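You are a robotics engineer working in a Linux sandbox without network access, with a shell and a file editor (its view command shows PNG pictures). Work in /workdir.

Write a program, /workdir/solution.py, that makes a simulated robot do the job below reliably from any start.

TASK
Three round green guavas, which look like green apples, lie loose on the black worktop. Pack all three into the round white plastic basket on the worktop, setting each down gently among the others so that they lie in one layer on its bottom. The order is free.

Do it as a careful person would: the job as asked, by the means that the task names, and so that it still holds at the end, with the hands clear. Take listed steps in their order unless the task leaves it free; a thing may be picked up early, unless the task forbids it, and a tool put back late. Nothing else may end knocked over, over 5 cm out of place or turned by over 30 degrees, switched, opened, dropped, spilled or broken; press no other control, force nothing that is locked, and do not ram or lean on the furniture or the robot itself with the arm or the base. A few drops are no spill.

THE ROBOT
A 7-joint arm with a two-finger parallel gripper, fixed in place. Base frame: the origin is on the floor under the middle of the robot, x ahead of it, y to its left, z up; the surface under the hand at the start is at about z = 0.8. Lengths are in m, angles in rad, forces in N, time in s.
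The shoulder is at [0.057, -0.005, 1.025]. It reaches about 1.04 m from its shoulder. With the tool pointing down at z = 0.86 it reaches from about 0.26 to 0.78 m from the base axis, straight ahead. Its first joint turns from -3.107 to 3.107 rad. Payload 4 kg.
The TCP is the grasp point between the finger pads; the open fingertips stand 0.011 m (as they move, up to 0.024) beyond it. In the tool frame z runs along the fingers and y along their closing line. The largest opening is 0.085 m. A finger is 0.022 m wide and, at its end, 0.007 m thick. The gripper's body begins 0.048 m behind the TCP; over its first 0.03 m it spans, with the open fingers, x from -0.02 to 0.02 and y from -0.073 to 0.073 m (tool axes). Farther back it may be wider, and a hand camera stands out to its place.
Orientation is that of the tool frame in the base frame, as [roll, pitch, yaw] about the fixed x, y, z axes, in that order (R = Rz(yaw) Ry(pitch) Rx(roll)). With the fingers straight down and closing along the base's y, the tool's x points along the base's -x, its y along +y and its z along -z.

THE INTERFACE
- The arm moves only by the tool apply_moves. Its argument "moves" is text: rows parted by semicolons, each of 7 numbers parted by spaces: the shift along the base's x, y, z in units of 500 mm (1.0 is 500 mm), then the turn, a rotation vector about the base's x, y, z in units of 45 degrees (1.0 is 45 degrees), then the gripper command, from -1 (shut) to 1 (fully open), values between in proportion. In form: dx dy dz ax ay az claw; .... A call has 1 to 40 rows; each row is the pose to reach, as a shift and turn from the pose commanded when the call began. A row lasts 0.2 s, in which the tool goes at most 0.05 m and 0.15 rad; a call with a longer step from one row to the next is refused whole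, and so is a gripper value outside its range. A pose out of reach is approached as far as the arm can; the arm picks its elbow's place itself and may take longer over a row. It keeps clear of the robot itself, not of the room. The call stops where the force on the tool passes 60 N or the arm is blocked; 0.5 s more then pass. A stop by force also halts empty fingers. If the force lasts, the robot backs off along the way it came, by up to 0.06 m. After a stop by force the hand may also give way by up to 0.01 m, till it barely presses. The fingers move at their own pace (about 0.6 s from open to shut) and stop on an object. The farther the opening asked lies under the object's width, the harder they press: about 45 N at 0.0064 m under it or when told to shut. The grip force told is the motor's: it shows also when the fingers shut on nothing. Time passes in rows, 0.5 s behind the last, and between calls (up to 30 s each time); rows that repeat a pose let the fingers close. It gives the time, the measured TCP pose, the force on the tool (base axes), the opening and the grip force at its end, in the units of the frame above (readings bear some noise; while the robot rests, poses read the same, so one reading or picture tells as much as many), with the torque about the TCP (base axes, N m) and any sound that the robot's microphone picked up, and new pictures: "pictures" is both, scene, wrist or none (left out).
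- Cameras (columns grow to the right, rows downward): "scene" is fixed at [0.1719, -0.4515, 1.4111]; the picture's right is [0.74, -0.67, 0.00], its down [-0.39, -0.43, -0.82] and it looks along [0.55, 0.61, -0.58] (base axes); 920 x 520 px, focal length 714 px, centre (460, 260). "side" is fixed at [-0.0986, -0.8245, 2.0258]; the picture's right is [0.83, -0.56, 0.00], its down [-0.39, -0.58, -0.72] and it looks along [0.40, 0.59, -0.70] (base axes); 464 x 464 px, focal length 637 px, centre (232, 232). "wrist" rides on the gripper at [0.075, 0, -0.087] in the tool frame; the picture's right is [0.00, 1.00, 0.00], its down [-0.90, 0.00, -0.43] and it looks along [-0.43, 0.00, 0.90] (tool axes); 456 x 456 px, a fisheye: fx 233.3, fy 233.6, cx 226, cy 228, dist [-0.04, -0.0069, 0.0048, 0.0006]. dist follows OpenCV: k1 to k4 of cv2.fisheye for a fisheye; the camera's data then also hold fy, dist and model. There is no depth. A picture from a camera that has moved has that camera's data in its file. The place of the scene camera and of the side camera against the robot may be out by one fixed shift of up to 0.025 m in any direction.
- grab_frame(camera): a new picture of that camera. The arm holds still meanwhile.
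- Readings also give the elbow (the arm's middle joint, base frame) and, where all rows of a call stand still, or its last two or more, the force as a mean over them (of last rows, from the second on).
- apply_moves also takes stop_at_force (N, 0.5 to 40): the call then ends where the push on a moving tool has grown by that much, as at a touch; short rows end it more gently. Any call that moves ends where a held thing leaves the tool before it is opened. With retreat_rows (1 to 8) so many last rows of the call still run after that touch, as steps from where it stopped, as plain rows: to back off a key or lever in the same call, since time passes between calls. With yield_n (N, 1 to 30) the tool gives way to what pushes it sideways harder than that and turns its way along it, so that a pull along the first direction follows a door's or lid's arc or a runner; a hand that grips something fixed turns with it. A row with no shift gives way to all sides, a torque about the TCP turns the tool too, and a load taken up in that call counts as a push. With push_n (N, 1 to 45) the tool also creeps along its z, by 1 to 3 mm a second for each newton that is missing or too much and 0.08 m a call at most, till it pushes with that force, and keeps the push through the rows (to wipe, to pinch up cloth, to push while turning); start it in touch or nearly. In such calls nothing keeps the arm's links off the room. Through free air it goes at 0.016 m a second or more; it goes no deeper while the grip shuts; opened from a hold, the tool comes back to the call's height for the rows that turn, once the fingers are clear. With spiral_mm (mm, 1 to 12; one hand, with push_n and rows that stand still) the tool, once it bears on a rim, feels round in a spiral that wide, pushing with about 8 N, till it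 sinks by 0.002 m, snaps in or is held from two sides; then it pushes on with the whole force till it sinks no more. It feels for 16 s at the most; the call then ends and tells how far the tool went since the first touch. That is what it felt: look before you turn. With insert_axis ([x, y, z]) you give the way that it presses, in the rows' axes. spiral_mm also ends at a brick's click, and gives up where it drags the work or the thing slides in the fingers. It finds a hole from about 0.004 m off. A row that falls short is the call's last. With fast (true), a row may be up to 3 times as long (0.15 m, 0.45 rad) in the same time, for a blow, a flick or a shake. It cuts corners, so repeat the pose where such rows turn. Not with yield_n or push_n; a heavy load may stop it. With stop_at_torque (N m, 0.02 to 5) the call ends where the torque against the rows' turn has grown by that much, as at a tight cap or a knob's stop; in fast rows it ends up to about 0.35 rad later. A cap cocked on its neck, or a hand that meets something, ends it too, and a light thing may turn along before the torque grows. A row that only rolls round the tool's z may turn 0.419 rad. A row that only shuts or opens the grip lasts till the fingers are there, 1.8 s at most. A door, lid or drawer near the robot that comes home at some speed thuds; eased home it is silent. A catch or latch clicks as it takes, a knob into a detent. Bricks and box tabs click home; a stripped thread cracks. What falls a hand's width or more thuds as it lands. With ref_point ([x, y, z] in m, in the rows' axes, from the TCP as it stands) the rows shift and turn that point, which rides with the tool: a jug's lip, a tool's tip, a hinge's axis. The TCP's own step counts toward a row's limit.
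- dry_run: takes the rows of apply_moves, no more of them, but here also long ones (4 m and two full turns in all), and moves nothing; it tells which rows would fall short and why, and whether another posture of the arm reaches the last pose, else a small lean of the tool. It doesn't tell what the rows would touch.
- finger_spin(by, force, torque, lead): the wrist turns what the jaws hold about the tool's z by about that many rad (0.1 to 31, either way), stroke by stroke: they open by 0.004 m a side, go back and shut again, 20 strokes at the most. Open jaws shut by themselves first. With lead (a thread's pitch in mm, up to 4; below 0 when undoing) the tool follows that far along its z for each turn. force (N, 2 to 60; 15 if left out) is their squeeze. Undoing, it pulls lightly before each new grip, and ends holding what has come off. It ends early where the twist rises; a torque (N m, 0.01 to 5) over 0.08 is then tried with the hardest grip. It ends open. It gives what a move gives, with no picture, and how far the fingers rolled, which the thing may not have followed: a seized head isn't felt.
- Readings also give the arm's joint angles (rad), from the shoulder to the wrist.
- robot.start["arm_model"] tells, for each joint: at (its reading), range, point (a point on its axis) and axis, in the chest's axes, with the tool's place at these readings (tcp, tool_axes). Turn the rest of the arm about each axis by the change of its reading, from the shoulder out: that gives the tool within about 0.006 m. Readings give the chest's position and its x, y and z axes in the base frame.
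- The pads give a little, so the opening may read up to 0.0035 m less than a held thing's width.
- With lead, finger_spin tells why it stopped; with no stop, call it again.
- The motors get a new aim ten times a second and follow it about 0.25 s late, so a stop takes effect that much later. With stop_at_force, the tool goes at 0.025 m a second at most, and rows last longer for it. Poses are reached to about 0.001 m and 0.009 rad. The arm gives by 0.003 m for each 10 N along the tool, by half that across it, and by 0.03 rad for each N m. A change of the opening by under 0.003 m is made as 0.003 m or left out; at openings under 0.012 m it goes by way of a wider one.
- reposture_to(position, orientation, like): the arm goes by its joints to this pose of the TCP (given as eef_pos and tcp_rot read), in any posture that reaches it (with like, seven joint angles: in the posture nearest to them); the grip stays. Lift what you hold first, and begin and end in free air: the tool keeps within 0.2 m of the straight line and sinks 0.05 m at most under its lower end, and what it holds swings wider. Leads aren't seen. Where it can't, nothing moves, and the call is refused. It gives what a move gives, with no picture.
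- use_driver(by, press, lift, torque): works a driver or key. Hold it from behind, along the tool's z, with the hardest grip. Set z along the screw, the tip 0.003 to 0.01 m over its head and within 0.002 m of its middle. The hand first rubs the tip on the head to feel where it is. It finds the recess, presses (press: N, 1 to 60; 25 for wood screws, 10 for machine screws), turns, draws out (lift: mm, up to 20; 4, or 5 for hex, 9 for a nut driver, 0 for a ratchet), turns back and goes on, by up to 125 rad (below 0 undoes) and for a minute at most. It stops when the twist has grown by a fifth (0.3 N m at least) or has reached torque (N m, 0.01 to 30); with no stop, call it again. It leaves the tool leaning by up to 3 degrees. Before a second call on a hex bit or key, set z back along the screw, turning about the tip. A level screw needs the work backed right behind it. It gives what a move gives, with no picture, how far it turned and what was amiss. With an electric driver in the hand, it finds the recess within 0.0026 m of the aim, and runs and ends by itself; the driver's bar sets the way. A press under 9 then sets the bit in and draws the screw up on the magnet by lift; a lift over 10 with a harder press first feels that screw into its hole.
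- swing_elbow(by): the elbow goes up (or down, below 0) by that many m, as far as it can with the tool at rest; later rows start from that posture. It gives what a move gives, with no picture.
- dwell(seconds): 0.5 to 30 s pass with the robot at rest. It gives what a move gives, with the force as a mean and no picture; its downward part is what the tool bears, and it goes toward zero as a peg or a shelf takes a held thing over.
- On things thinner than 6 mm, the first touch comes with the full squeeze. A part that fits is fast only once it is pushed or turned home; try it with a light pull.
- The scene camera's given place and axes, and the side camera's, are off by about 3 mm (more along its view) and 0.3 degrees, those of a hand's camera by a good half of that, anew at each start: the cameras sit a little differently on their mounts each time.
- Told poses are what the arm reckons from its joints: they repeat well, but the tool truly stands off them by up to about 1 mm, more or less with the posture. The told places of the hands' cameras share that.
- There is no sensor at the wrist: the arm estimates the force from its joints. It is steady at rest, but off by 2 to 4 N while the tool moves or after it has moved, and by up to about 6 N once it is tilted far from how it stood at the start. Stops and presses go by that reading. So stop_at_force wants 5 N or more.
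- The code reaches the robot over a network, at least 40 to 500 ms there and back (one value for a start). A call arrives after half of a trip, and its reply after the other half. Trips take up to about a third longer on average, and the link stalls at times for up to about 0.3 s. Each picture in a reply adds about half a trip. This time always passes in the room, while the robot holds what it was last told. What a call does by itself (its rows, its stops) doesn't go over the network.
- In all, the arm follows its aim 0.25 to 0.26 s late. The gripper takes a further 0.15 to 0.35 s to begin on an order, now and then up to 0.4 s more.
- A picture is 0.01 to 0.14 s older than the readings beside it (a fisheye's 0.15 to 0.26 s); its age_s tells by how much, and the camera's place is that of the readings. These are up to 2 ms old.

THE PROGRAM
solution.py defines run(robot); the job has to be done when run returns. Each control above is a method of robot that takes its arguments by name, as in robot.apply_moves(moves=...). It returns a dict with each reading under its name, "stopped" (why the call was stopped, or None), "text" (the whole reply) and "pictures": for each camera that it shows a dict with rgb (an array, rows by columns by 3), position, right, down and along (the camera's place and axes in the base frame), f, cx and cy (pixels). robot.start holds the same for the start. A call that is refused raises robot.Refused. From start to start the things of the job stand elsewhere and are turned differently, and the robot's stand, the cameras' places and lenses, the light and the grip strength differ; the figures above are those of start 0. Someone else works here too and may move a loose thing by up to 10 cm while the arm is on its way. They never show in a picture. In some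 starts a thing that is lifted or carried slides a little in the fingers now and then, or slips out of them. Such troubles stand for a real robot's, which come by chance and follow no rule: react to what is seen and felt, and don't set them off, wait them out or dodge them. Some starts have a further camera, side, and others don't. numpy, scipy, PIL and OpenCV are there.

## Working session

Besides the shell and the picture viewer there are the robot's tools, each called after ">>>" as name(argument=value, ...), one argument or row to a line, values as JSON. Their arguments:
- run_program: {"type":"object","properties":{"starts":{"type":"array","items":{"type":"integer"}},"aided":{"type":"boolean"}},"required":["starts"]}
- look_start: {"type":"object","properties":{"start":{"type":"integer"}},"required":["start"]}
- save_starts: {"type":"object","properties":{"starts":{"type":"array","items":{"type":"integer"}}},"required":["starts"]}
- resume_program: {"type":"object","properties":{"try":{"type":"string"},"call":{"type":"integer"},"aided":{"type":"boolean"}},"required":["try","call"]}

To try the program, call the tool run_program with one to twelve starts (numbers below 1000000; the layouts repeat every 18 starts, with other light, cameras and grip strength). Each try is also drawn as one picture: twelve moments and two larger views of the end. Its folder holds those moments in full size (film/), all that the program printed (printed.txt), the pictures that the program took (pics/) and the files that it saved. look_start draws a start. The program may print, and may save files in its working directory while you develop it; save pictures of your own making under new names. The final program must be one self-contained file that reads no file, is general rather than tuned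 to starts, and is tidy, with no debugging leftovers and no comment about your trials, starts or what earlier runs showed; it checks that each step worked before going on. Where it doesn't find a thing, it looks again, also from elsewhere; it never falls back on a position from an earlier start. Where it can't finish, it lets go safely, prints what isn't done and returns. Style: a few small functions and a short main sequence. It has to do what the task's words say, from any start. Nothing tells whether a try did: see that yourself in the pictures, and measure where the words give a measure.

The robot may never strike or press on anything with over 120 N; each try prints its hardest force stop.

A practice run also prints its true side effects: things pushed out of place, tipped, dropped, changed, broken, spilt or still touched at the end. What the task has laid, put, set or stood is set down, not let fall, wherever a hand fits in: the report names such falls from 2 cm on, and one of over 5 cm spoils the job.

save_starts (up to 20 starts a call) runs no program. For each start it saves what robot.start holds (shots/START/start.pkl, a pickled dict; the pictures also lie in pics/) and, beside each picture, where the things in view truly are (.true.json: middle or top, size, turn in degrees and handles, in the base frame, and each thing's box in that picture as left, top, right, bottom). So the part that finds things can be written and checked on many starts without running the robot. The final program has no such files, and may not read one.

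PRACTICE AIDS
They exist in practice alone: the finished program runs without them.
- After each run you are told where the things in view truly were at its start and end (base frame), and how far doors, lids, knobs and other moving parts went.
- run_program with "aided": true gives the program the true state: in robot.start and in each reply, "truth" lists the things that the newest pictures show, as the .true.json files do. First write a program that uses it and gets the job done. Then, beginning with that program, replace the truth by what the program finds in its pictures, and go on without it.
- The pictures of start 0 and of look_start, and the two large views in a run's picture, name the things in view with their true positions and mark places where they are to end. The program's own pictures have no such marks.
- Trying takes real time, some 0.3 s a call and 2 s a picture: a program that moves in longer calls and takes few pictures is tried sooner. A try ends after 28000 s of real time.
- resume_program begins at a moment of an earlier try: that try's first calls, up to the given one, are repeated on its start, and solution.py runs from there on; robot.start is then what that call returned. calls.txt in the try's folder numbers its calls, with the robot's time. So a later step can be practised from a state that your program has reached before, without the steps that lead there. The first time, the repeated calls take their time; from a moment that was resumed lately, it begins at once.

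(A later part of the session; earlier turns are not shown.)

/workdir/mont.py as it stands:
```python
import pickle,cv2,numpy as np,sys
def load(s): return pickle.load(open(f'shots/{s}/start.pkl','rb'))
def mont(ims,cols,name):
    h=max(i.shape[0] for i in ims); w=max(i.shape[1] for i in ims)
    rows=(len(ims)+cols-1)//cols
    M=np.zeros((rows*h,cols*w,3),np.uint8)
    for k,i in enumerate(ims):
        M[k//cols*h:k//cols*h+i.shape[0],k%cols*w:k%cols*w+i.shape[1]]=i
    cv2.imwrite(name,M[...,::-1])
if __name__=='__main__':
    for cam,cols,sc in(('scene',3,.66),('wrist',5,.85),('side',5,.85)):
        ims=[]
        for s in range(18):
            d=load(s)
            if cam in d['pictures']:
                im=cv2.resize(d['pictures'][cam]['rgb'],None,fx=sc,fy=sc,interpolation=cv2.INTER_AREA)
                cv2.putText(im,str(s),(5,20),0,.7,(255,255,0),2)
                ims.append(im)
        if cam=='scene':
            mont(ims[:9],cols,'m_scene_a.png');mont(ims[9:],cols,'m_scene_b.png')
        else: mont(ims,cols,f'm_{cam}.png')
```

>>> run_program(
  starts=[0,7,2],
  aided=true,
)

```text
start 0: the program ran to its end; ended at 37 s after 13 calls; force stops 0; side effects: none; picture: runs/003_start0/film.png
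truly, at the start (base frame, m): guava middle [0.663, -0.178, 0.835], turned -71.0 degrees; guava basket top [0.841, 0.071, 0.804], turned -135.0 degrees; guava middle [0.632, -0.006, 0.833], turned -124.0 degrees; guava middle [0.464, 0.199, 0.835], turned -84.0 degrees; second ring key middle [0.491, 0.272, 0.806], slid to -0.0 (shut 0.0, open 0.002); plastic basket middle [0.841, 0.071, 0.83], turned -135.0 degrees; bag of dried onions middle [0.587, 0.124, 1.46], turned -135.0 degrees; pepper jar lid middle [0.936, -0.118, 0.944], turned -100.0 degrees; plastic bowl middle [0.813, -0.247, 0.827], turned -135.0 degrees; hob plus key middle [0.407, 0.357, 0.806], slid to -0.0 (shut 0.0, open 0.002); bag of greens middle [0.795, 0.345, 0.893]; pepper jar middle [0.936, -0.118, 0.874], turned -100.0 degrees
truly, at the end (base frame, m): guava middle [0.663, -0.178, 0.835], turned -71.0 degrees; guava basket top [0.841, 0.071, 0.804], turned -135.0 degrees; guava middle [0.632, -0.006, 0.833], turned -124.0 degrees; guava middle [0.464, 0.199, 0.835], turned -84.0 degrees; plastic basket middle [0.841, 0.071, 0.83], turned -135.0 degrees; sugar jar lid middle [0.983, 0.184, 0.944], turned -85.0 degrees; sugar jar middle [0.983, 0.184, 0.874], turned -85.0 degrees; pepper jar lid middle [0.936, -0.118, 0.944], turned -100.0 degrees; salt jar lid middle [1.008, -0.035, 0.944], turned -60.0 degrees; pepper jar middle [0.936, -0.118, 0.874], turned -100.0 degrees; salt jar middle [1.008, -0.035, 0.874], turned -60.0 degrees; fish sauce bottle middle [1.054, 0.099, 0.934], turned -95.0 degrees; bag of greens middle [0.795, 0.345, 0.893]; fish sauce bottle cap middle [1.054, 0.099, 1.063], turned -95.0 degrees; fried shallots jar middle [0.974, 0.288, 0.88], turned -75.0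 degrees; sealed still water bottle middle [1.089, 0.007, 0.935], turned -95.0 degrees
truly, parts that move: second ring key slides from 0 (shut) to 2 (open) mm: -0 at the start, -0 to -0 on the way, -0 at the end; hob plus key slides from 0 (shut) to 2 (open) mm: -0 at the start, -0 to -0 on the way, -0 at the end; hob power key slides from 0 (shut) to 2 (open) mm: -0 at the start, -0 to -0 on the way, -0 at the end; flask carrying handle turns from -130 (shut) to 0 (open) degrees: 0 at the start, 0 to 0 on the way, 0 at the end; hob minus key slides from 0 (shut) to 2 (open) mm: -0 at the start, -0 to -0 on the way, -0 at the end; first ring key slides from 0 (shut) to 2 (open) mm: -0 at the start, -0 to -0 on the way, -0 at the end
down 1.0 None [-0.  0.  0.] [-0.483, 0.665, -0.864, 1.517, 0.525, 1.206, 2.676] [0.283, -0.1261, 1.3589] [0.3, 0.4, 4.3]
home 2.7 None [ 0.001 -0.    -0.   ] [-1.061, 0.374, -1.117, 2.018, 0.403, 0.988, 2.885] [0.1239, -0.1332, 1.419] [1.0, -1.2, 2.2]
time: 12.3
eef_pos: [0.3798, -0.0603, 0.9396]
tcp_rot: [-3.138, 0.002, -0.002]
wrist_force: [1.5, 1.0, 2.0]
torque: [-0.12, 0.25, -0.12]
width: 0.0853
grasp_force: 0.0
joint angles: [-0.956, 0.311, -0.949, 2.016, 0.304, 0.963, -0.147]
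elbow: [0.125, -0.1062, 1.4271]
chest position: [0.0, -0.0001, 1.0248]
chest axes: [[1.0, 0.0, 0.0], [0.0, 1.0, 0.0], [0.0, 0.0, 1.0]]
survey 14.0 None [0.    0.001 0.001] [-0.855, 0.281, -0.902, 1.99, 0.414, 0.557, -0.286] [0.1269, -0.0899, 1.43] [-0.5, -0.2, 1.6]
basket 16.4 None [ 0.    -0.001 -0.001] [-0.173, 0.82, -0.625, 1.162, 0.721, 0.852, -0.546] [0.3601, -0.0591, 1.3142] [0.1, 0.9, 1.8]
guava 19.2 None [-0.001  0.     0.001] [-0.215, 0.459, -0.93, 1.892, 0.499, 0.913, -0.48] [0.2359, -0.046, 1.404] [-0.3, 1.5, 1.6]
basket 22.2 None [ 0.    -0.001 -0.001] [-0.108, 1.028, -0.637, 0.791, 0.674, 1.019, -0.328] [0.4161, -0.045, 1.2451] [-0.5, 1.3, 3.4]
guava 24.5 None [-0.  0.  0.] [-0.445, 0.672, -0.745, 1.482, 0.524, 1.075, -0.41] [0.2898, -0.1179, 1.357] [1.1, 0.1, 1.0]
basket 26.7 None [ 0.001  0.001 -0.   ] [-0.101, 1.028, -0.63, 0.787, 0.674, 1.023, -0.33] [0.4158, -0.043, 1.2461] [0.4, 1.4, 1.9]
guava 29.2 None [-0.001  0.     0.001] [-0.625, 0.77, -0.665, 1.255, 0.497, 1.164, -0.33] [0.291, -0.1751, 1.33] [0.8, 1.8, 3.2]
basket 32.6 None [ 0.    -0.002 -0.001] [-0.101, 1.023, -0.621, 0.794, 0.672, 1.016, -0.342] [0.4151, -0.0431, 1.247] [-1.5, -0.9, 2.2]
in 34.7 None [0.    0.001 0.   ] [-0.061, 1.199, -0.63, 0.623, 0.714, 0.988, -0.283] [0.4499, -0.0309, 1.1811] [0.3, 1.1, 1.5]
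time: 34.7
eef_pos: [0.8814, 0.0724, 0.8602]
tcp_rot: [3.14, -0.452, 0.058]
wrist_force: [0.3, 1.1, 1.5]
torque: [-0.1, 0.28, -0.09]
width: 0.0853
grasp_force: 0.0
joint angles: [-0.061, 1.199, -0.63, 0.623, 0.714, 0.988, -0.283]
elbow: [0.4499, -0.0309, 1.1811]
joints allow a turn about the tool's z of: [2.967, -3.316]
chest position: [0.0, -0.0001, 1.0248]
chest axes: [[1.0, 0.0, 0.0], [0.0, 1.0, 0.0], [0.0, 0.0, 1.0]]
out 36.5 None [-0.    -0.001  0.   ] [-0.152, 0.901, -0.635, 1.004, 0.672, 0.953, -0.408] [0.3829, -0.0562, 1.2891] [-0.3, 1.1, 2.1]

start 7: the program ran to its end; ended at 38 s after 13 calls; force stops 0; side effects: none; picture: runs/003_start7/film.png
truly, at the start (base frame, m): guava middle [0.582, -0.09, 0.835], turned 142.0 degrees; guava basket top [0.735, 0.035, 0.804], turned -135.0 degrees; guava middle [0.523, -0.178, 0.833], turned 70.0 degrees; guava middle [0.308, 0.168, 0.835], turned -98.0 degrees; second ring key middle [0.385, 0.237, 0.806], slid to -0.0 (shut 0.0, open 0.002); bag of dried onions middle [0.481, 0.088, 1.46], turned -135.0 degrees; hob plus key middle [0.3, 0.322, 0.806], slid to -0.0 (shut 0.0, open 0.002); hob power key middle [0.258, 0.364, 0.806], slid to -0.0 (shut 0.0, open 0.002); plastic basket middle [0.735, 0.035, 0.83], turned -135.0 degrees; bag of greens middle [0.689, 0.31, 0.893]
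truly, at the end (base frame, m): guava middle [0.582, -0.09, 0.835], turned 142.0 degrees; guava basket top [0.735, 0.035, 0.804], turned -135.0 degrees; guava middle [0.523, -0.178, 0.833], turned 70.0 degrees; guava middle [0.308, 0.168, 0.835], turned -98.0 degrees; plastic basket middle [0.735, 0.035, 0.83], turned -135.0 degrees; sugar jar lid middle [0.877, 0.149, 0.944], turned -85.0 degrees; sugar jar middle [0.877, 0.149, 0.874], turned -85.0 degrees; pepper jar lid middle [0.829, -0.153, 0.944], turned -100.0 degrees; salt jar lid middle [0.902, -0.071, 0.944], turned -60.0 degrees; pepper jar middle [0.829, -0.153, 0.874], turned -100.0 degrees; salt jar middle [0.902, -0.071, 0.874], turned -60.0 degrees; fish sauce bottle middle [0.948, 0.064, 0.934], turned -95.0 degrees; bag of greens middle [0.689, 0.31, 0.893]; fish sauce bottle cap middle [0.948, 0.064, 1.063], turned -95.0 degrees; fried shallots jar middle [0.868, 0.253, 0.88], turned -75.0 degrees; sealed still water bottle middle [0.983, -0.028, 0.935], turned -95.0 degrees
truly, parts that move: second ring key slides from 0 (shut) to 2 (open) mm: -0 at the start, -0 to -0 on the way, -0 at the end; hob plus key slides from 0 (shut) to 2 (open) mm: -0 at the start, -0 to -0 on the way, -0 at the end; hob power key slides from 0 (shut) to 2 (open) mm: -0 at the start, -0 to -0 on the way, -0 at the end; hob minus key slides from 0 (shut) to 2 (open) mm: -0 at the start, -0 to -0 on the way, -0 at the end; flask carrying handle turns from -130 (shut) to 0 (open) degrees: 0 at the start, 0 to 0 on the way, 0 at the end; first ring key slides from 0 (shut) to 2 (open) mm: -0 at the start, -0 to -0 on the way, -0 at the end
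down 1.4 None [-0.001 -0.001 -0.   ] [-1.95, -0.539, -1.628, 2.037, -0.599, 1.147, -2.555] [0.1308, 0.2098, 1.383] [0.0, 0.2, 0.0]
home 2.9 None [ 0. -0. -0.] [-2.37, -0.496, -1.73, 2.012, -0.555, 1.114, -2.251] [0.1991, 0.153, 1.3919] [-1.2, -0.7, -0.3]
time: 9.9
eef_pos: [0.3799, -0.0603, 0.9397]
tcp_rot: [-3.14, -0.002, 0.002]
wrist_force: [-0.7, -2.2, 2.1]
torque: [0.36, 0.05, 0.04]
width: 0.0852
grasp_force: 0.1
joint angles: [-0.972, 0.314, -0.97, 2.019, 0.314, 0.962, -0.157]
elbow: [0.1241, -0.1079, 1.4269]
chest position: [0.0, 0.0001, 1.0249]
chest axes: [[1.0, 0.0, 0.0], [0.0, 1.0, 0.0], [0.0, 0.0, 1.0]]
survey 11.6 None [0.    0.001 0.001] [-0.853, 0.283, -0.899, 1.984, 0.401, 0.562, -0.271] [0.1282, -0.09, 1.4301] [-2.3, -2.6, -1.0]
basket 14.3 None [-0.001 -0.002 -0.001] [-0.325, 0.576, -0.616, 1.616, 0.691, 0.623, -0.621] [0.2719, -0.078, 1.3801] [-1.0, -0.1, -0.4]
guava 17.5 None [-0.001 -0.001 -0.   ] [-0.782, 0.019, -1.358, 2.292, 0.035, 0.74, -0.007] [0.0539, -0.0082, 1.446] [0.0, -1.3, 0.2]
basket 21.6 None [0.001 0.002 0.001] [-0.288, 0.77, -0.634, 1.346, 0.656, 0.756, -0.445] [0.336, -0.0891, 1.329] [-1.0, -2.1, -1.5]
guava 25.0 None [ 0.001 -0.    -0.   ] [-0.831, 0.492, -0.667, 1.738, 0.386, 0.937, -0.347] [0.187, -0.149, 1.397] [-1.4, -0.4, 0.6]
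basket 28.2 None [-0.002 -0.001  0.   ] [-0.286, 0.759, -0.621, 1.367, 0.667, 0.742, -0.466] [0.3339, -0.0869, 1.332] [-1.5, -1.3, -1.9]
guava 31.0 None [ 0.001  0.001 -0.001] [-0.618, 0.571, -0.695, 1.63, 0.447, 0.991, -0.387] [0.239, -0.135, 1.3811] [-0.4, 0.4, 0.5]
basket 33.8 None [-0.001 -0.001  0.   ] [-0.286, 0.766, -0.628, 1.354, 0.667, 0.756, -0.456] [0.3351, -0.0881, 1.3309] [-1.2, -0.3, -0.5]
in 35.3 None [0.001 0.    0.   ] [-0.223, 0.922, -0.553, 1.258, 0.71, 0.677, -0.461] [0.3841, -0.08, 1.282] [-1.6, -0.8, -0.7]
time: 35.3
eef_pos: [0.776, 0.035, 0.8603]
tcp_rot: [3.14, -0.447, 0.056]
wrist_force: [-1.6, -0.8, -0.7]
torque: [0.09, -0.09, 0.2]
width: 0.0852
grasp_force: 0.0
joint angles: [-0.223, 0.922, -0.553, 1.258, 0.71, 0.677, -0.461]
elbow: [0.3841, -0.08, 1.282]
joints allow a turn about the tool's z of: [3.665, -3.84]
chest position: [0.0, 0.0001, 1.0249]
chest axes: [[1.0, 0.0, 0.0], [0.0, 1.0, 0.0], [0.0, 0.0, 1.0]]
out 37.9 None [ 0.  0. -0.] [-0.326, 0.658, -0.644, 1.494, 0.648, 0.71, -0.496] [0.299, -0.088, 1.36] [-0.8, -1.0, -0.7]

start 2: the program ran to its end; ended at 37 s after 13 calls; force stops 0; side effects: none; picture: runs/003_start2/film.png
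truly, at the start (base frame, m): guava middle [0.594, -0.185, 0.835], turned 73.0 degrees; guava basket top [0.771, 0.071, 0.804], turned -135.0 degrees; guava middle [0.574, -0.006, 0.833], turned 145.0 degrees; guava middle [0.393, 0.17, 0.835], turned -63.0 degrees; second ring key middle [0.421, 0.272, 0.806], slid to -0.0 (shut 0.0, open 0.002); bag of dried onions middle [0.516, 0.124, 1.46], turned -135.0 degrees; hob plus key middle [0.336, 0.357, 0.806], slid to -0.0 (shut 0.0, open 0.002); hob power key middle [0.293, 0.4, 0.806], slid to -0.0 (shut 0.0, open 0.002)
truly, at the end (base frame, m): guava middle [0.594, -0.185, 0.835], turned 73.0 degrees; guava basket top [0.771, 0.071, 0.804], turned -135.0 degrees; guava middle [0.574, -0.006, 0.833], turned 145.0 degrees; guava middle [0.393, 0.17, 0.835], turned -63.0 degrees; plastic basket middle [0.771, 0.071, 0.83], turned -135.0 degrees; sugar jar lid middle [0.912, 0.184, 0.944], turned -85.0 degrees; sugar jar middle [0.912, 0.184, 0.874], turned -85.0 degrees; pepper jar lid middle [0.865, -0.118, 0.944], turned -100.0 degrees; salt jar lid middle [0.938, -0.035, 0.944], turned -60.0 degrees; pepper jar middle [0.865, -0.118, 0.874], turned -100.0 degrees; salt jar middle [0.938, -0.035, 0.874], turned -60.0 degrees; fish sauce bottle middle [0.983, 0.099, 0.934], turned -95.0 degrees; bag of greens middle [0.724, 0.345, 0.893]; fish sauce bottle cap middle [0.983, 0.099, 1.063], turned -95.0 degrees; fried shallots jar middle [0.903, 0.288, 0.88], turned -75.0 degrees; sealed still water bottle middle [1.018, 0.007, 0.935], turned -95.0 degrees
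truly, parts that move: second ring key slides from 0 (shut) to 2 (open) mm: -0 at the start, -0 to -0 on the way, -0 at the end; hob plus key slides from 0 (shut) to 2 (open) mm: -0 at the start, -0 to -0 on the way, -0 at the end; hob power key slides from 0 (shut) to 2 (open) mm: -0 at the start, -0 to -0 on the way, -0 at the end; hob minus key slides from 0 (shut) to 2 (open) mm: -0 at the start, -0 to -0 on the way, -0 at the end; flask carrying handle turns from -130 (shut) to 0 (open) degrees: 0 at the start, 0 to 0 on the way, 0 at the end; first ring key slides from 0 (shut) to 2 (open) mm: -0 at the start, -0 to -0 on the way, -0 at the end
down 1.4 None [-0.  0. -0.] [2.358, -0.75, 1.456, 2.086, 0.787, 1.278, 1.913] [0.268, -0.1919, 1.3369] [0.8, -0.4, 0.0]
home 3.1 None [-0.    -0.001  0.   ] [1.927, -0.916, 1.34, 2.066, 0.894, 1.438, 2.257] [0.1849, -0.3059, 1.286] [-0.4, 1.8, -1.2]
time: 11.3
eef_pos: [0.3799, -0.0601, 0.9406]
tcp_rot: [3.14, 0.002, 0.005]
wrist_force: [-0.2, -1.1, -0.3]
torque: [0.2, -0.08, 0.07]
width: 0.0851
grasp_force: 0.1
joint angles: [-0.962, 0.314, -0.963, 2.014, 0.314, 0.969, -0.154]
elbow: [0.125, -0.1071, 1.4269]
chest position: [-0.0, -0.0, 1.0247]
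chest axes: [[1.0, 0.0, 0.0], [0.0, 1.0, 0.0], [0.0, 0.0, 1.0]]
survey 12.9 None [-0.     0.001 -0.   ] [-0.883, 0.29, -0.934, 1.995, 0.435, 0.55, -0.307] [0.1269, -0.0941, 1.43] [-1.6, -0.6, -1.1]
basket 15.2 None [ 0.    -0.001  0.   ] [-0.209, 0.656, -0.592, 1.463, 0.71, 0.707, -0.649] [0.3071, -0.0591, 1.3602] [-1.5, -1.7, -1.3]
guava 18.1 None [-0.001 -0.001 -0.   ] [-0.393, 0.297, -1.049, 2.105, 0.382, 0.815, -0.407] [0.1659, -0.0529, 1.4291] [1.4, -0.5, -0.2]
basket 21.1 None [ 0.001  0.001 -0.   ] [-0.182, 0.859, -0.627, 1.159, 0.679, 0.864, -0.464] [0.3701, -0.0639, 1.3018] [-1.9, -1.3, -2.6]
guava 23.3 None [-0.001 -0.     0.001] [-0.522, 0.55, -0.771, 1.695, 0.483, 0.972, -0.424] [0.2431, -0.1142, 1.3861] [0.9, -0.5, -0.3]
basket 26.2 None [ 0.    -0.001 -0.   ] [-0.187, 0.852, -0.623, 1.176, 0.684, 0.846, -0.468] [0.3681, -0.0651, 1.3051] [-0.9, -1.0, -1.2]
guava 29.5 None [ 0.     0.002 -0.001] [-0.726, 0.635, -0.656, 1.508, 0.452, 1.044, -0.363] [0.2401, -0.169, 1.366] [-0.1, -0.3, -1.1]
basket 32.8 None [-0.    -0.002 -0.   ] [-0.19, 0.846, -0.627, 1.192, 0.7, 0.834, -0.489] [0.366, -0.066, 1.3061] [-0.9, 0.0, -0.7]
in 35.0 None [-0.     0.002  0.001] [-0.147, 1.009, -0.599, 1.08, 0.763, 0.784, -0.497] [0.4091, -0.0581, 1.2519] [-1.3, -1.6, -2.0]
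time: 35.0
eef_pos: [0.8106, 0.0729, 0.8613]
tcp_rot: [-3.14, -0.45, 0.047]
wrist_force: [-1.3, -1.6, -2.0]
torque: [0.21, -0.41, 0.09]
width: 0.0851
grasp_force: 0.1
joint angles: [-0.147, 1.009, -0.599, 1.08, 0.763, 0.784, -0.497]
elbow: [0.4091, -0.0581, 1.2519]
joints allow a turn about the tool's z of: [3.491, -3.665]
chest position: [-0.0, -0.0, 1.0247]
chest axes: [[1.0, 0.0, 0.0], [0.0, 1.0, 0.0], [0.0, 0.0, 1.0]]
out 37.2 None [ 0.001  0.001 -0.001] [-0.227, 0.747, -0.648, 1.335, 0.688, 0.801, -0.525] [0.334, -0.0701, 1.3359] [-1.0, -1.2, -0.5]
```

```bash
cd /workdir; ls runs/003_start0 runs/003_start0/pics; cat runs/003_start0/calls.txt | cut -c1-200; python3 -c "
import pickle
from mont import *
ims=[]
for s in (0,7,2):
    L=pickle.load(open(f'runs/003_start{s}/log.pkl','rb'))
    ims+=[r['pictures']['wrist']['rgb'] for i,(t,r) in enumerate(L) if i in (2,3,4,5,10)]
mont([cv2.resize(i,None,fx=.85,fy=.85) for i in ims],5,'z.png')
"
```

```text
runs/003_start0:
calls.txt
film
film.png
log.pkl
pics
printed.txt
solution.py

runs/003_start0/pics:
000_scene.json
000_scene.png
000_side.json
000_side.png
000_wrist.json
000_wrist.png
005_scene.json
005_scene.png
005_wrist.json
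005_wrist.png
006_scene.json
006_scene.png
006_wrist.json
006_wrist.png
007_wrist.json
007_wrist.png
008_wrist.json
008_wrist.png
010_wrist.json
010_wrist.png
011_wrist.json
011_wrist.png
012_wrist.json
012_wrist.png
014_wrist.json
014_wrist.png
015_scene.json
015_scene.png
015_wrist.json
015_wrist.png
1 1.0 s apply_moves
2 2.7 s apply_moves
3 12.3 s reposture_to
4 14.0 s apply_moves
5 16.4 s apply_moves
6 19.2 s apply_moves
7 22.2 s apply_moves
8 24.5 s apply_moves
9 26.7 s apply_moves
10 29.2 s apply_moves
11 32.6 s apply_moves
12 34.7 s apply_moves
13 36.5 s apply_moves
```

View /workdir/z.png

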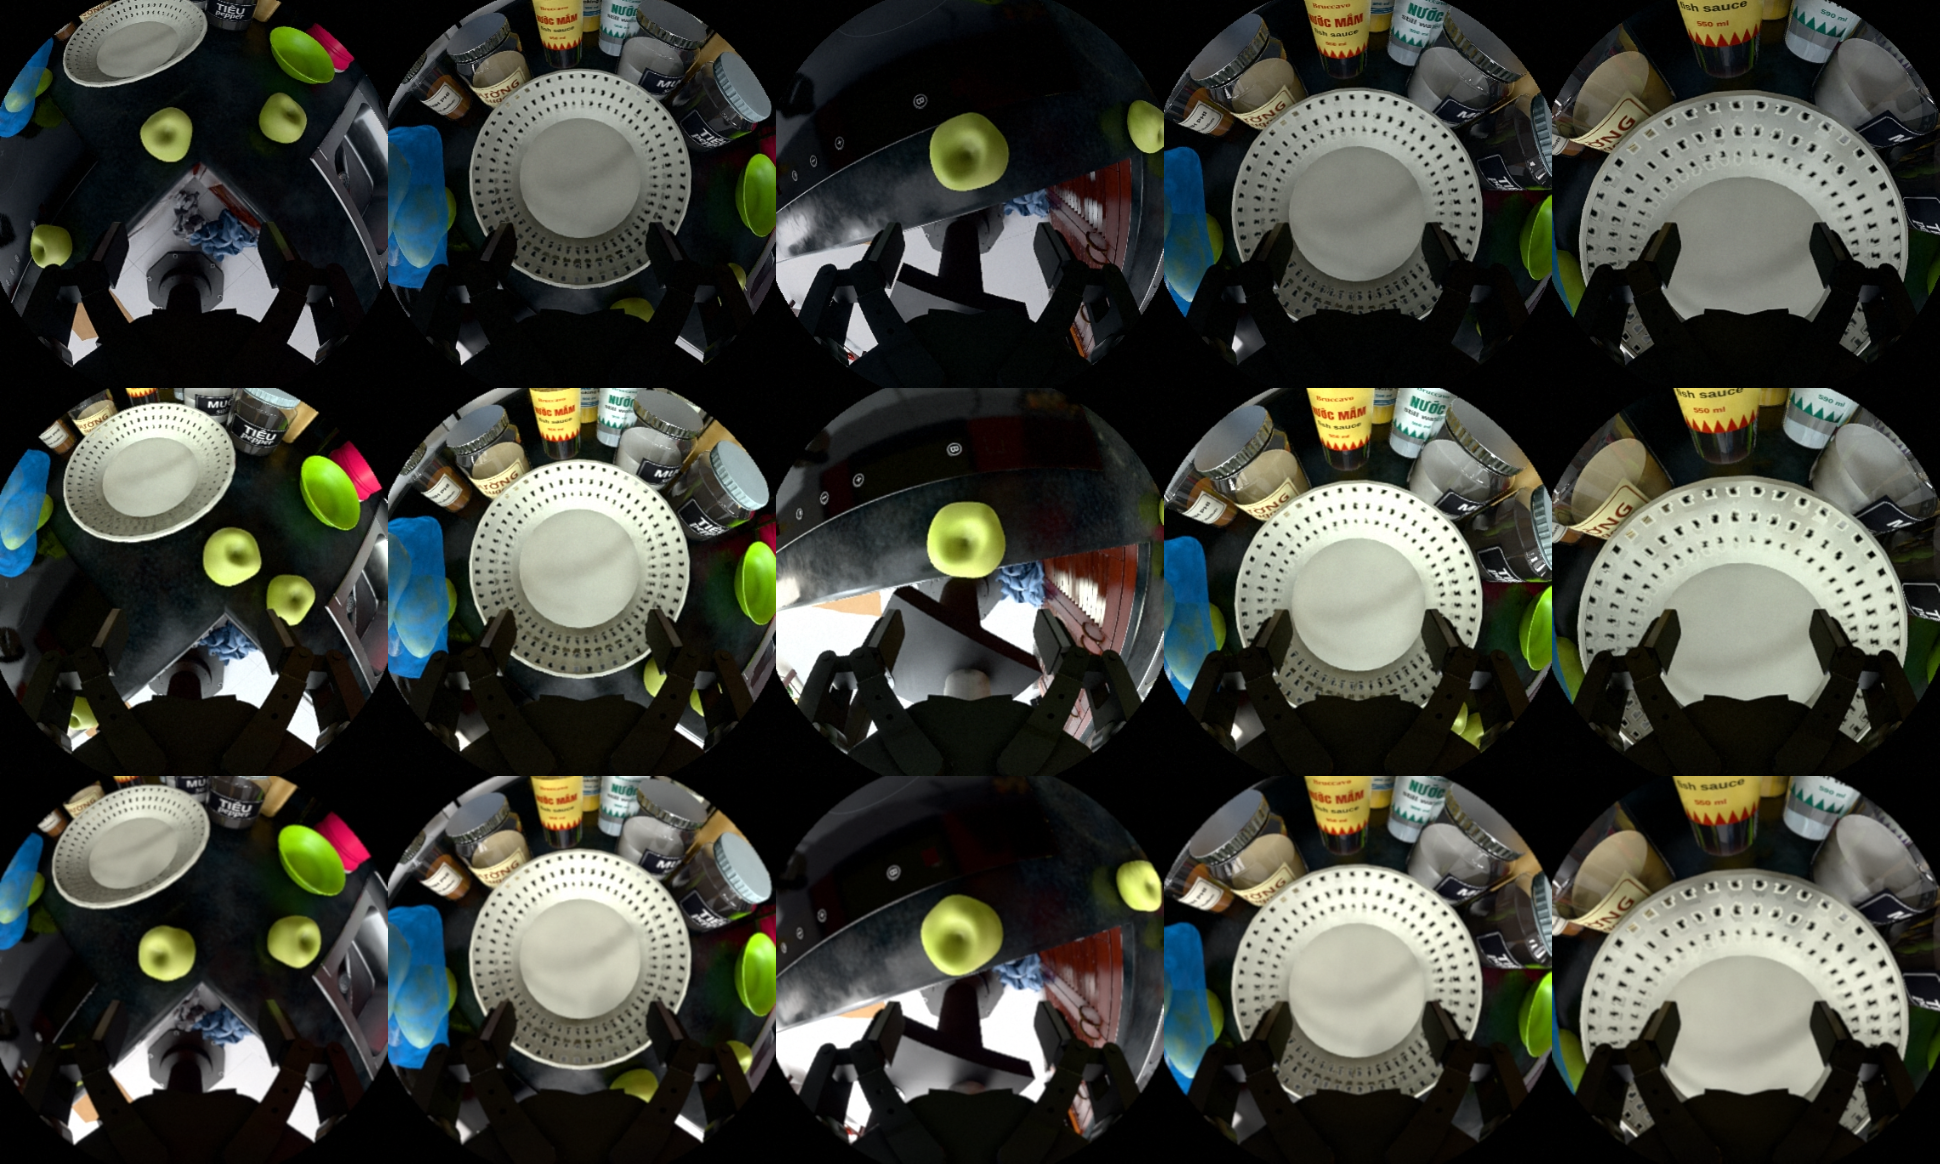

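View /workdir/runs/003_start7/film.png

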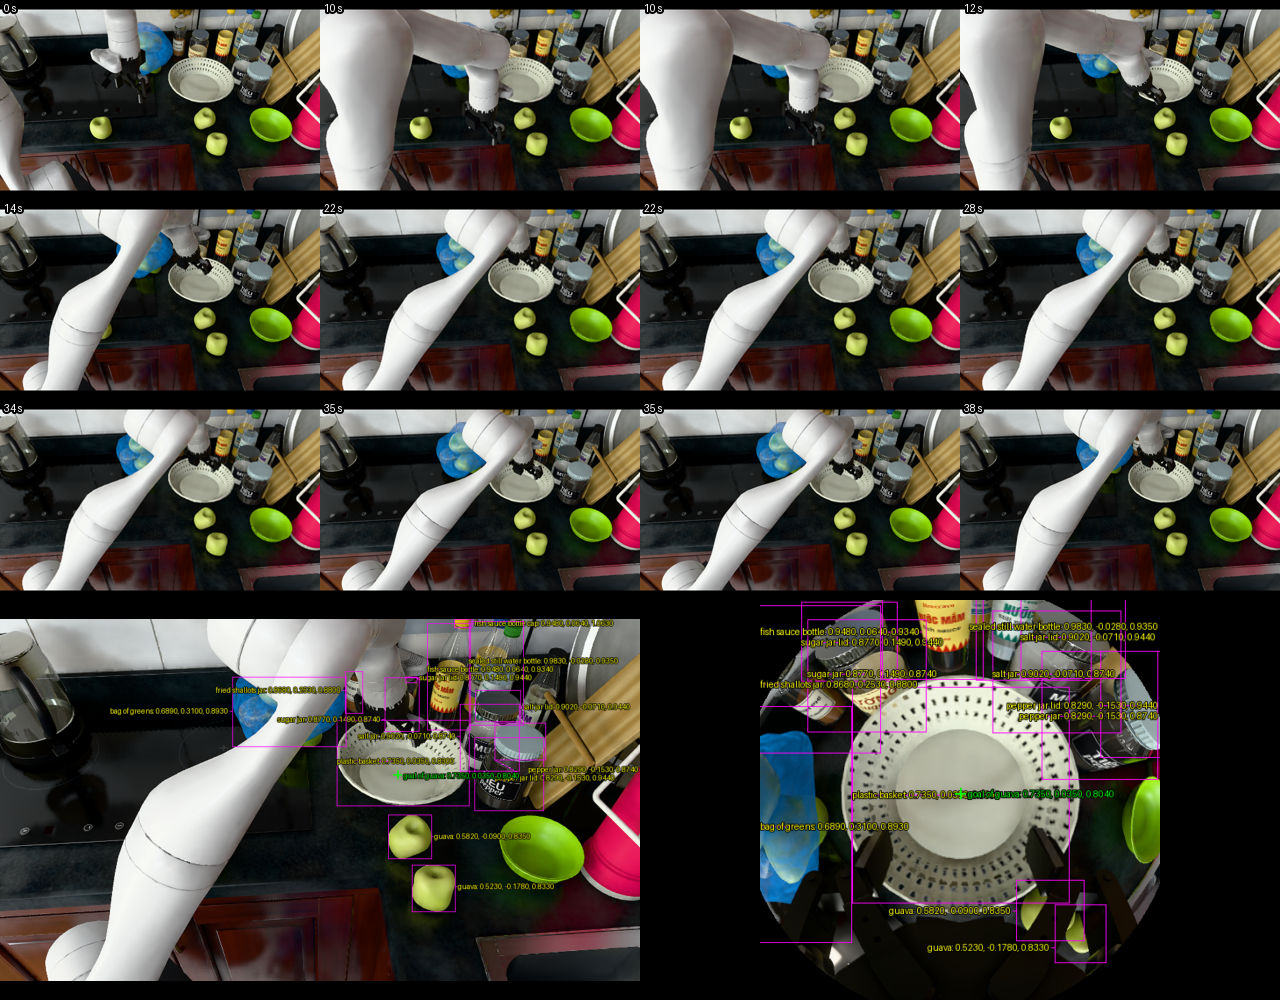

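```bash
cd /workdir; cat > stats.py <<'E'
import json,cv2,numpy as np
from mont import *
np.set_printoptions(precision=2,suppress=True,linewidth=200)
def project(cam,pts):
    v=(np.asarray(pts)-cam['position'])@np.array([cam['right'],cam['down'],cam['along']]).T
    r=np.hypot(v[...,0],v[...,1])+1e-9
    if 'dist' in cam:
        t=np.arctan2(r,v[...,2]); s=t*np.polyval([*cam['dist'][::-1],1],t*t)/r
    else: s=1/v[...,2]
    return np.stack([cam['cx']+cam['f']*s*v[...,0],cam['cy']+cam.get('fy',cam['f'])*s*v[...,1]],-1)
if __name__=='__main__':
  for c in('wrist','scene'):
    for s in range(38):
        d=load(s);cam=d['pictures'][c];hsv=cv2.cvtColor(cv2.GaussianBlur(cam['rgb'],(0,0),1).astype(np.float32)/255,cv2.COLOR_RGB2HSV)
        out={}
        for t in json.load(open(f'shots/{s}/pics/000_{c}.true.json'))['things']:
            if t['name'] in('guava','plastic bowl') and 'box' in t:
                l,u,r,b=t['box'];cx,cy=project(cam,t['centre']);R=min(r-l,b-u)*.4
                yy,xx=np.mgrid[:hsv.shape[0],:hsv.shape[1]];m=(np.hypot(xx-cx,yy-cy)<R)&(hsv[...,1]>.25)&(hsv[...,2]>.15)&(abs(hsv[...,0]-75)<35)
                out.setdefault(t['name'],[]).append(hsv[m])
        print(c,s,*[f"{k} "+str(np.percentile(np.vstack(v),[3,50,97],axis=0).T.ravel()) for k,v in out.items() if len(np.vstack(v))>20])
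E
python3 stats.py
python3 -c "
import pickle
from stats import *
ims=[]
def top(cam,c,z,h,res):
    g=np.arange(-h,h,res);X,Y=np.meshgrid(c[0]-g,c[1]-g,indexing='ij')
    p=project(cam,np.stack([X,Y,X*0+z],-1)).astype(np.float32)
    return cv2.remap(cam['rgb'],p[...,0],p[...,1],cv2.INTER_CUBIC)
for s,b in ((0,(.841,.071)),(7,(.735,.035)),(2,(.771,.071))):
    L=pickle.load(open(f'runs/003_start{s}/log.pkl','rb'))
    im=top(L[3][1]['pictures']['wrist'],b,.859,.16,.0008)
    cv2.circle(im,(200,200),160,(255,0,0));ims.append(im)
    for i in (4,6,8):
        r=L[i][1]
        g=min([t for t in r['truth'] if t['name']=='guava'],key=lambda t:np.linalg.norm(np.subtract(t['centre'],r['eef_pos'])))
        im=top(r['pictures']['wrist'],g['centre'],.832,.06,.0003)
        hsv=cv2.cvtColor(im,cv2.COLOR_RGB2HSV);m=((hsv[...,1]>80)&(hsv[...,2]>.45*np.percentile(hsv[...,2],90))&(abs(hsv[...,0]-35.)<10)).astype(np.uint8)
        C=max(cv2.findContours(m,0,1)[0],key=len)[:,0]
        a=np.radians(np.arange(0,180,15));p=(C-200)@np.array([np.cos(a),np.sin(a)])*.3
        print(g['size'][0],np.ptp(p,axis=0).round(1),(p.max(0)+p.min(0))[[0,6]]/2)
        cv2.drawContours(im,[C],-1,(255,0,0));cv2.circle(im,(200,200),3,(255,0,0));ims.append(im)
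mont(ims,4,'z.png')
"
```

```text
wrist 0 guava [64.53 68.57 71.54  0.4   0.55  0.91  0.2   0.45  0.64] plastic bowl [81.4  85.08 92.52  0.67  0.84  0.97  0.16  0.28  0.45]
wrist 1 guava [61.64 65.45 68.04  0.35  0.52  0.78  0.28  0.7   0.85]
wrist 2 guava [61.5  65.59 68.87  0.45  0.55  0.79  0.36  0.65  0.86]
wrist 3 guava [63.95 67.27 70.25  0.33  0.52  0.82  0.27  0.76  0.93]
wrist 4 guava [70.5  74.35 79.12  0.26  0.44  0.7   0.37  0.84  1.  ]
wrist 5 guava [65.45 70.26 73.04  0.42  0.54  0.81  0.29  0.59  0.8 ] plastic bowl [80.63 82.6  90.    0.62  0.98  1.    0.33  0.47  0.75]
wrist 6 guava [63.04 66.43 69.78  0.39  0.53  0.78  0.24  0.65  0.88]
wrist 7 guava [63.08 69.18 72.48  0.4   0.56  0.86  0.31  0.62  0.93]
wrist 8 guava [56.02 67.42 70.53  0.3   0.53  0.76  0.23  0.67  0.91]
wrist 9 guava [66.92 70.38 72.99  0.37  0.51  0.75  0.42  0.78  0.99]
wrist 10 guava [62.34 67.11 70.38  0.4   0.53  0.81  0.36  0.63  0.9 ]
wrist 11 guava [60.75 64.85 68.31  0.39  0.52  0.75  0.4   0.75  0.98] plastic bowl [78.88 80.25 86.98  0.53  0.98  1.    0.47  0.65  0.94]
wrist 12 guava [55.76 60.   64.06  0.37  0.56  0.79  0.36  0.69  0.91]
wrist 13 guava [58.29 65.16 69.69  0.42  0.61  0.87  0.24  0.49  0.82]
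wrist 14 guava [65.37 71.11 75.    0.42  0.59  0.85  0.31  0.55  0.83]
wrist 15 guava [67.28 70.86 74.19  0.4   0.52  0.78  0.34  0.68  0.94]
wrist 16 guava [60.   65.17 69.42  0.44  0.57  0.82  0.3   0.6   0.84]
wrist 17 guava [60.92 66.52 69.32  0.47  0.65  0.86  0.29  0.54  0.77]
wrist 18 guava [63.38 67.5  70.21  0.4   0.53  0.86  0.29  0.59  0.82]
wrist 19 guava [62.2  66.35 68.65  0.4   0.57  0.87  0.21  0.62  0.86] plastic bowl [77.42 80.   86.4   0.64  0.99  1.    0.35  0.53  0.86]
wrist 20 guava [65.65 69.3  72.5   0.44  0.56  0.83  0.29  0.65  0.89]
wrist 21 guava [65.68 70.2  73.04  0.37  0.5   0.88  0.21  0.69  0.95]
wrist 22 guava [60.   71.11 75.83  0.38  0.55  0.9   0.21  0.5   0.79] plastic bowl [81.36 84.   90.7   0.71  0.99  1.    0.18  0.43  0.6 ]
wrist 23 guava [59.41 63.33 66.    0.33  0.49  0.8   0.36  0.84  0.98]
wrist 24 guava [64.19 69.03 74.59  0.41  0.57  0.8   0.36  0.62  0.93] plastic bowl [ 82.2   83.11 100.08   0.43   0.99   1.     0.28   0.52   0.65]
wrist 25 guava [63.08 67.86 73.36  0.35  0.56  0.91  0.2   0.54  0.77] plastic bowl [79.58 82.   87.97  0.65  0.98  1.    0.32  0.49  0.72]
wrist 26 guava [61.62 66.32 70.3   0.36  0.51  0.69  0.38  0.72  0.99]
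wrist 27 guava [66.15 69.55 72.48  0.42  0.58  0.8   0.37  0.6   0.86]
wrist 28 guava [63.58 67.17 70.41  0.39  0.51  0.77  0.33  0.66  0.86]
wrist 29 guava [63.38 69.78 73.55  0.41  0.54  0.79  0.3   0.66  0.9 ] plastic bowl [80.37 82.05 88.35  0.66  0.98  1.    0.39  0.54  0.8 ]
wrist 30 guava [62.37 68.82 74.53  0.34  0.51  0.85  0.27  0.7   0.94] plastic bowl [79.13 82.5  91.67  0.57  0.98  1.    0.21  0.54  0.81]
wrist 31 guava [63.16 68.45 76.07  0.36  0.58  0.88  0.22  0.49  0.74] plastic bowl [79.07 81.03 90.    0.59  0.95  1.    0.2   0.45  0.72]
wrist 32 guava [70.14 73.07 78.    0.33  0.45  0.79  0.27  0.76  0.93]
wrist 33 guava [56.36 61.62 64.91  0.4   0.52  0.75  0.39  0.82  0.96]
wrist 34 guava [66.67 69.9  74.46  0.3   0.46  0.75  0.38  0.87  0.99]
wrist 35 guava [58.21 60.94 64.44  0.63  0.74  0.91  0.26  0.36  0.52] plastic bowl [79.27 80.13 88.6   0.36  0.96  1.    0.28  0.56  0.68]
wrist 36 guava [57.57 61.98 65.36  0.45  0.57  0.86  0.31  0.62  0.87]
wrist 37 guava [60.   64.62 67.51  0.39  0.56  0.87  0.28  0.59  0.78] plastic bowl [77.9  80.16 87.13  0.6   0.96  1.    0.28  0.51  0.78]
scene 0 guava [67.61 74.81 79.26  0.37  0.54  0.88  0.24  0.59  0.86] plastic bowl [82.25 84.21 93.16  0.68  0.99  1.    0.34  0.48  0.73]
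scene 1 guava [61.64 65.29 69.45  0.31  0.54  0.78  0.3   0.78  0.98]
scene 2 guava [59.36 63.49 68.51  0.36  0.54  0.81  0.37  0.81  1.  ]
scene 3 guava [58.48 66.59 68.75  0.48  0.63  0.92  0.22  0.57  0.78]
scene 4 guava [70.19 77.76 83.41  0.36  0.48  0.77  0.29  0.69  0.91]
scene 5 guava [62.77 67.83 70.65  0.4   0.56  0.78  0.28  0.65  0.88] plastic bowl [80.27 81.82 87.79  0.66  0.99  1.    0.33  0.48  0.79]
scene 6 guava [61.03 65.71 69.    0.49  0.66  0.89  0.19  0.4   0.55]
scene 7 guava [57.27 61.46 65.76  0.38  0.51  0.75  0.33  0.79  0.91]
scene 8 guava [66.32 72.26 75.82  0.41  0.57  0.82  0.31  0.62  0.92]
scene 9 guava [61.62 65.   69.38  0.42  0.62  0.89  0.27  0.47  0.72]
scene 10 guava [63.29 68.48 71.86  0.36  0.52  0.79  0.29  0.71  0.92]
scene 11 guava [67.16 73.1  77.47  0.4   0.56  0.85  0.24  0.59  0.77] plastic bowl [82.42 83.65 86.86  0.68  0.99  1.    0.22  0.37  0.52]
scene 12 guava [61.62 65.65 68.81  0.39  0.52  0.78  0.35  0.67  0.92]
scene 13 guava [65.83 70.   72.99  0.42  0.53  0.76  0.36  0.7   0.9 ]
scene 14 guava [66.67 69.18 72.32  0.45  0.56  0.83  0.24  0.64  0.83]
scene 15 guava [61.69 67.41 71.39  0.39  0.58  0.88  0.24  0.56  0.8 ]
scene 16 guava [68.44 73.26 76.12  0.43  0.61  0.83  0.27  0.55  0.72]
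scene 17 guava [58.98 66.46 68.84  0.45  0.65  0.93  0.2   0.51  0.74]
scene 18 guava [64.62 68.89 71.88  0.37  0.5   0.77  0.33  0.64  0.85]
scene 19 guava [61.98 64.29 67.23  0.42  0.64  0.91  0.28  0.54  0.78]
scene 20 guava [57.86 62.29 66.52  0.47  0.64  0.88  0.35  0.67  0.94]
scene 21 guava [60.   66.35 68.84  0.41  0.57  0.75  0.21  0.54  0.76] plastic bowl [67.09 81.65 87.37  0.67  0.98  1.    0.31  0.44  0.77]
scene 22 guava [65.53 68.31 71.25  0.41  0.52  0.81  0.32  0.6   0.75] plastic bowl [80.53 82.2  87.83  0.72  0.98  1.    0.22  0.44  0.63]
scene 23 guava [59.16 64.   67.43  0.43  0.57  0.78  0.31  0.66  0.9 ]
scene 24 guava [68.12 72.91 79.02  0.35  0.5   0.85  0.28  0.58  0.85] plastic bowl [81.1  83.48 89.25  0.63  0.99  1.    0.24  0.34  0.58]
scene 25 guava [62.37 66.53 70.18  0.39  0.57  0.89  0.25  0.61  0.85] plastic bowl [80.16 81.57 88.28  0.61  0.98  1.    0.33  0.5   0.8 ]
scene 26 guava [64.56 68.67 72.34  0.39  0.53  0.79  0.33  0.69  0.89]
scene 27 guava [64.69 69.18 73.2   0.41  0.59  0.87  0.31  0.56  0.83]
scene 28 guava [50.35 55.12 58.76  0.49  0.63  0.91  0.29  0.55  0.86]
scene 29 guava [66.82 73.7  78.53  0.41  0.58  0.81  0.26  0.65  0.88] plastic bowl [ 83.66  85.64 103.76   0.37   0.89   1.     0.17   0.48   0.59]
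scene 30 guava [64.17 69.63 72.78  0.38  0.54  0.81  0.33  0.63  0.88] plastic bowl [79.59 82.33 85.56  0.84  0.99  1.    0.32  0.4   0.55]
scene 31 guava [60.9  65.38 69.9   0.44  0.59  0.85  0.29  0.55  0.76] plastic bowl [51.82 79.29 81.75  0.91  1.    1.    0.25  0.31  0.46]
scene 32 guava [60.   66.07 69.06  0.42  0.54  0.79  0.3   0.64  0.85]
scene 33 guava [62.56 68.46 72.5   0.4   0.62  0.88  0.29  0.51  0.8 ]
scene 34 guava [64.17 69.38 72.57  0.39  0.56  0.77  0.36  0.7   0.92]
scene 35 guava [61.6  68.31 71.54  0.39  0.57  0.8   0.33  0.59  0.9 ] plastic bowl [77.32 80.91 88.5   0.67  0.99  1.    0.31  0.44  0.78]
scene 36 guava [60.   63.66 66.67  0.43  0.58  0.93  0.26  0.54  0.75]
scene 37 guava [62.66 65.6  68.81  0.39  0.57  0.84  0.32  0.61  0.87] plastic bowl [76.97 80.   85.79  0.59  0.99  1.    0.31  0.46  0.81]
0.078 [80.7 80.9 78.7 75.7 78.3 80.8 80.4 78.5 78.9 78.9 79.  80.1] [1.05 1.2 ]
0.074 [74.7 74.1 76.1 77.2 78.4 77.2 73.5 69.8 74.1 75.5 75.5 76. ] [0.45 1.95]
0.078 [81.6 79.2 77.3 78.9 80.4 81.4 80.4 81.  80.3 81.2 82.2 82.2] [-1.8  3.9]
0.078 [79.5 81.1 80.4 78.3 76.2 78.7 77.7 76.7 76.3 76.8 77.9 78.1] [0.45 1.35]
0.074 [74.1 75.  77.1 76.8 76.1 76.1 75.6 75.4 76.3 75.9 76.  75. ] [-0.45  1.8 ]
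0.078 [77.1 79.8 81.4 81.  79.  75.8 74.4 72.5 77.8 79.8 79.8 77.4] [1.35 2.1 ]
0.078 [80.1 77.5 77.5 80.2 82.1 81.8 79.5 77.1 79.  80.2 81.6 81.9] [-1.65 12.15]
0.074 [75.3 76.1 76.9 76.4 76.6 75.6 71.7 68.2 72.4 76.4 77.8 76.3] [ 0.15 10.05]
0.078 [79.5 81.5 82.  80.6 78.2 76.7 81.  82.7 80.8 76.4 77.  78. ] [-0.75  7.5 ]
```

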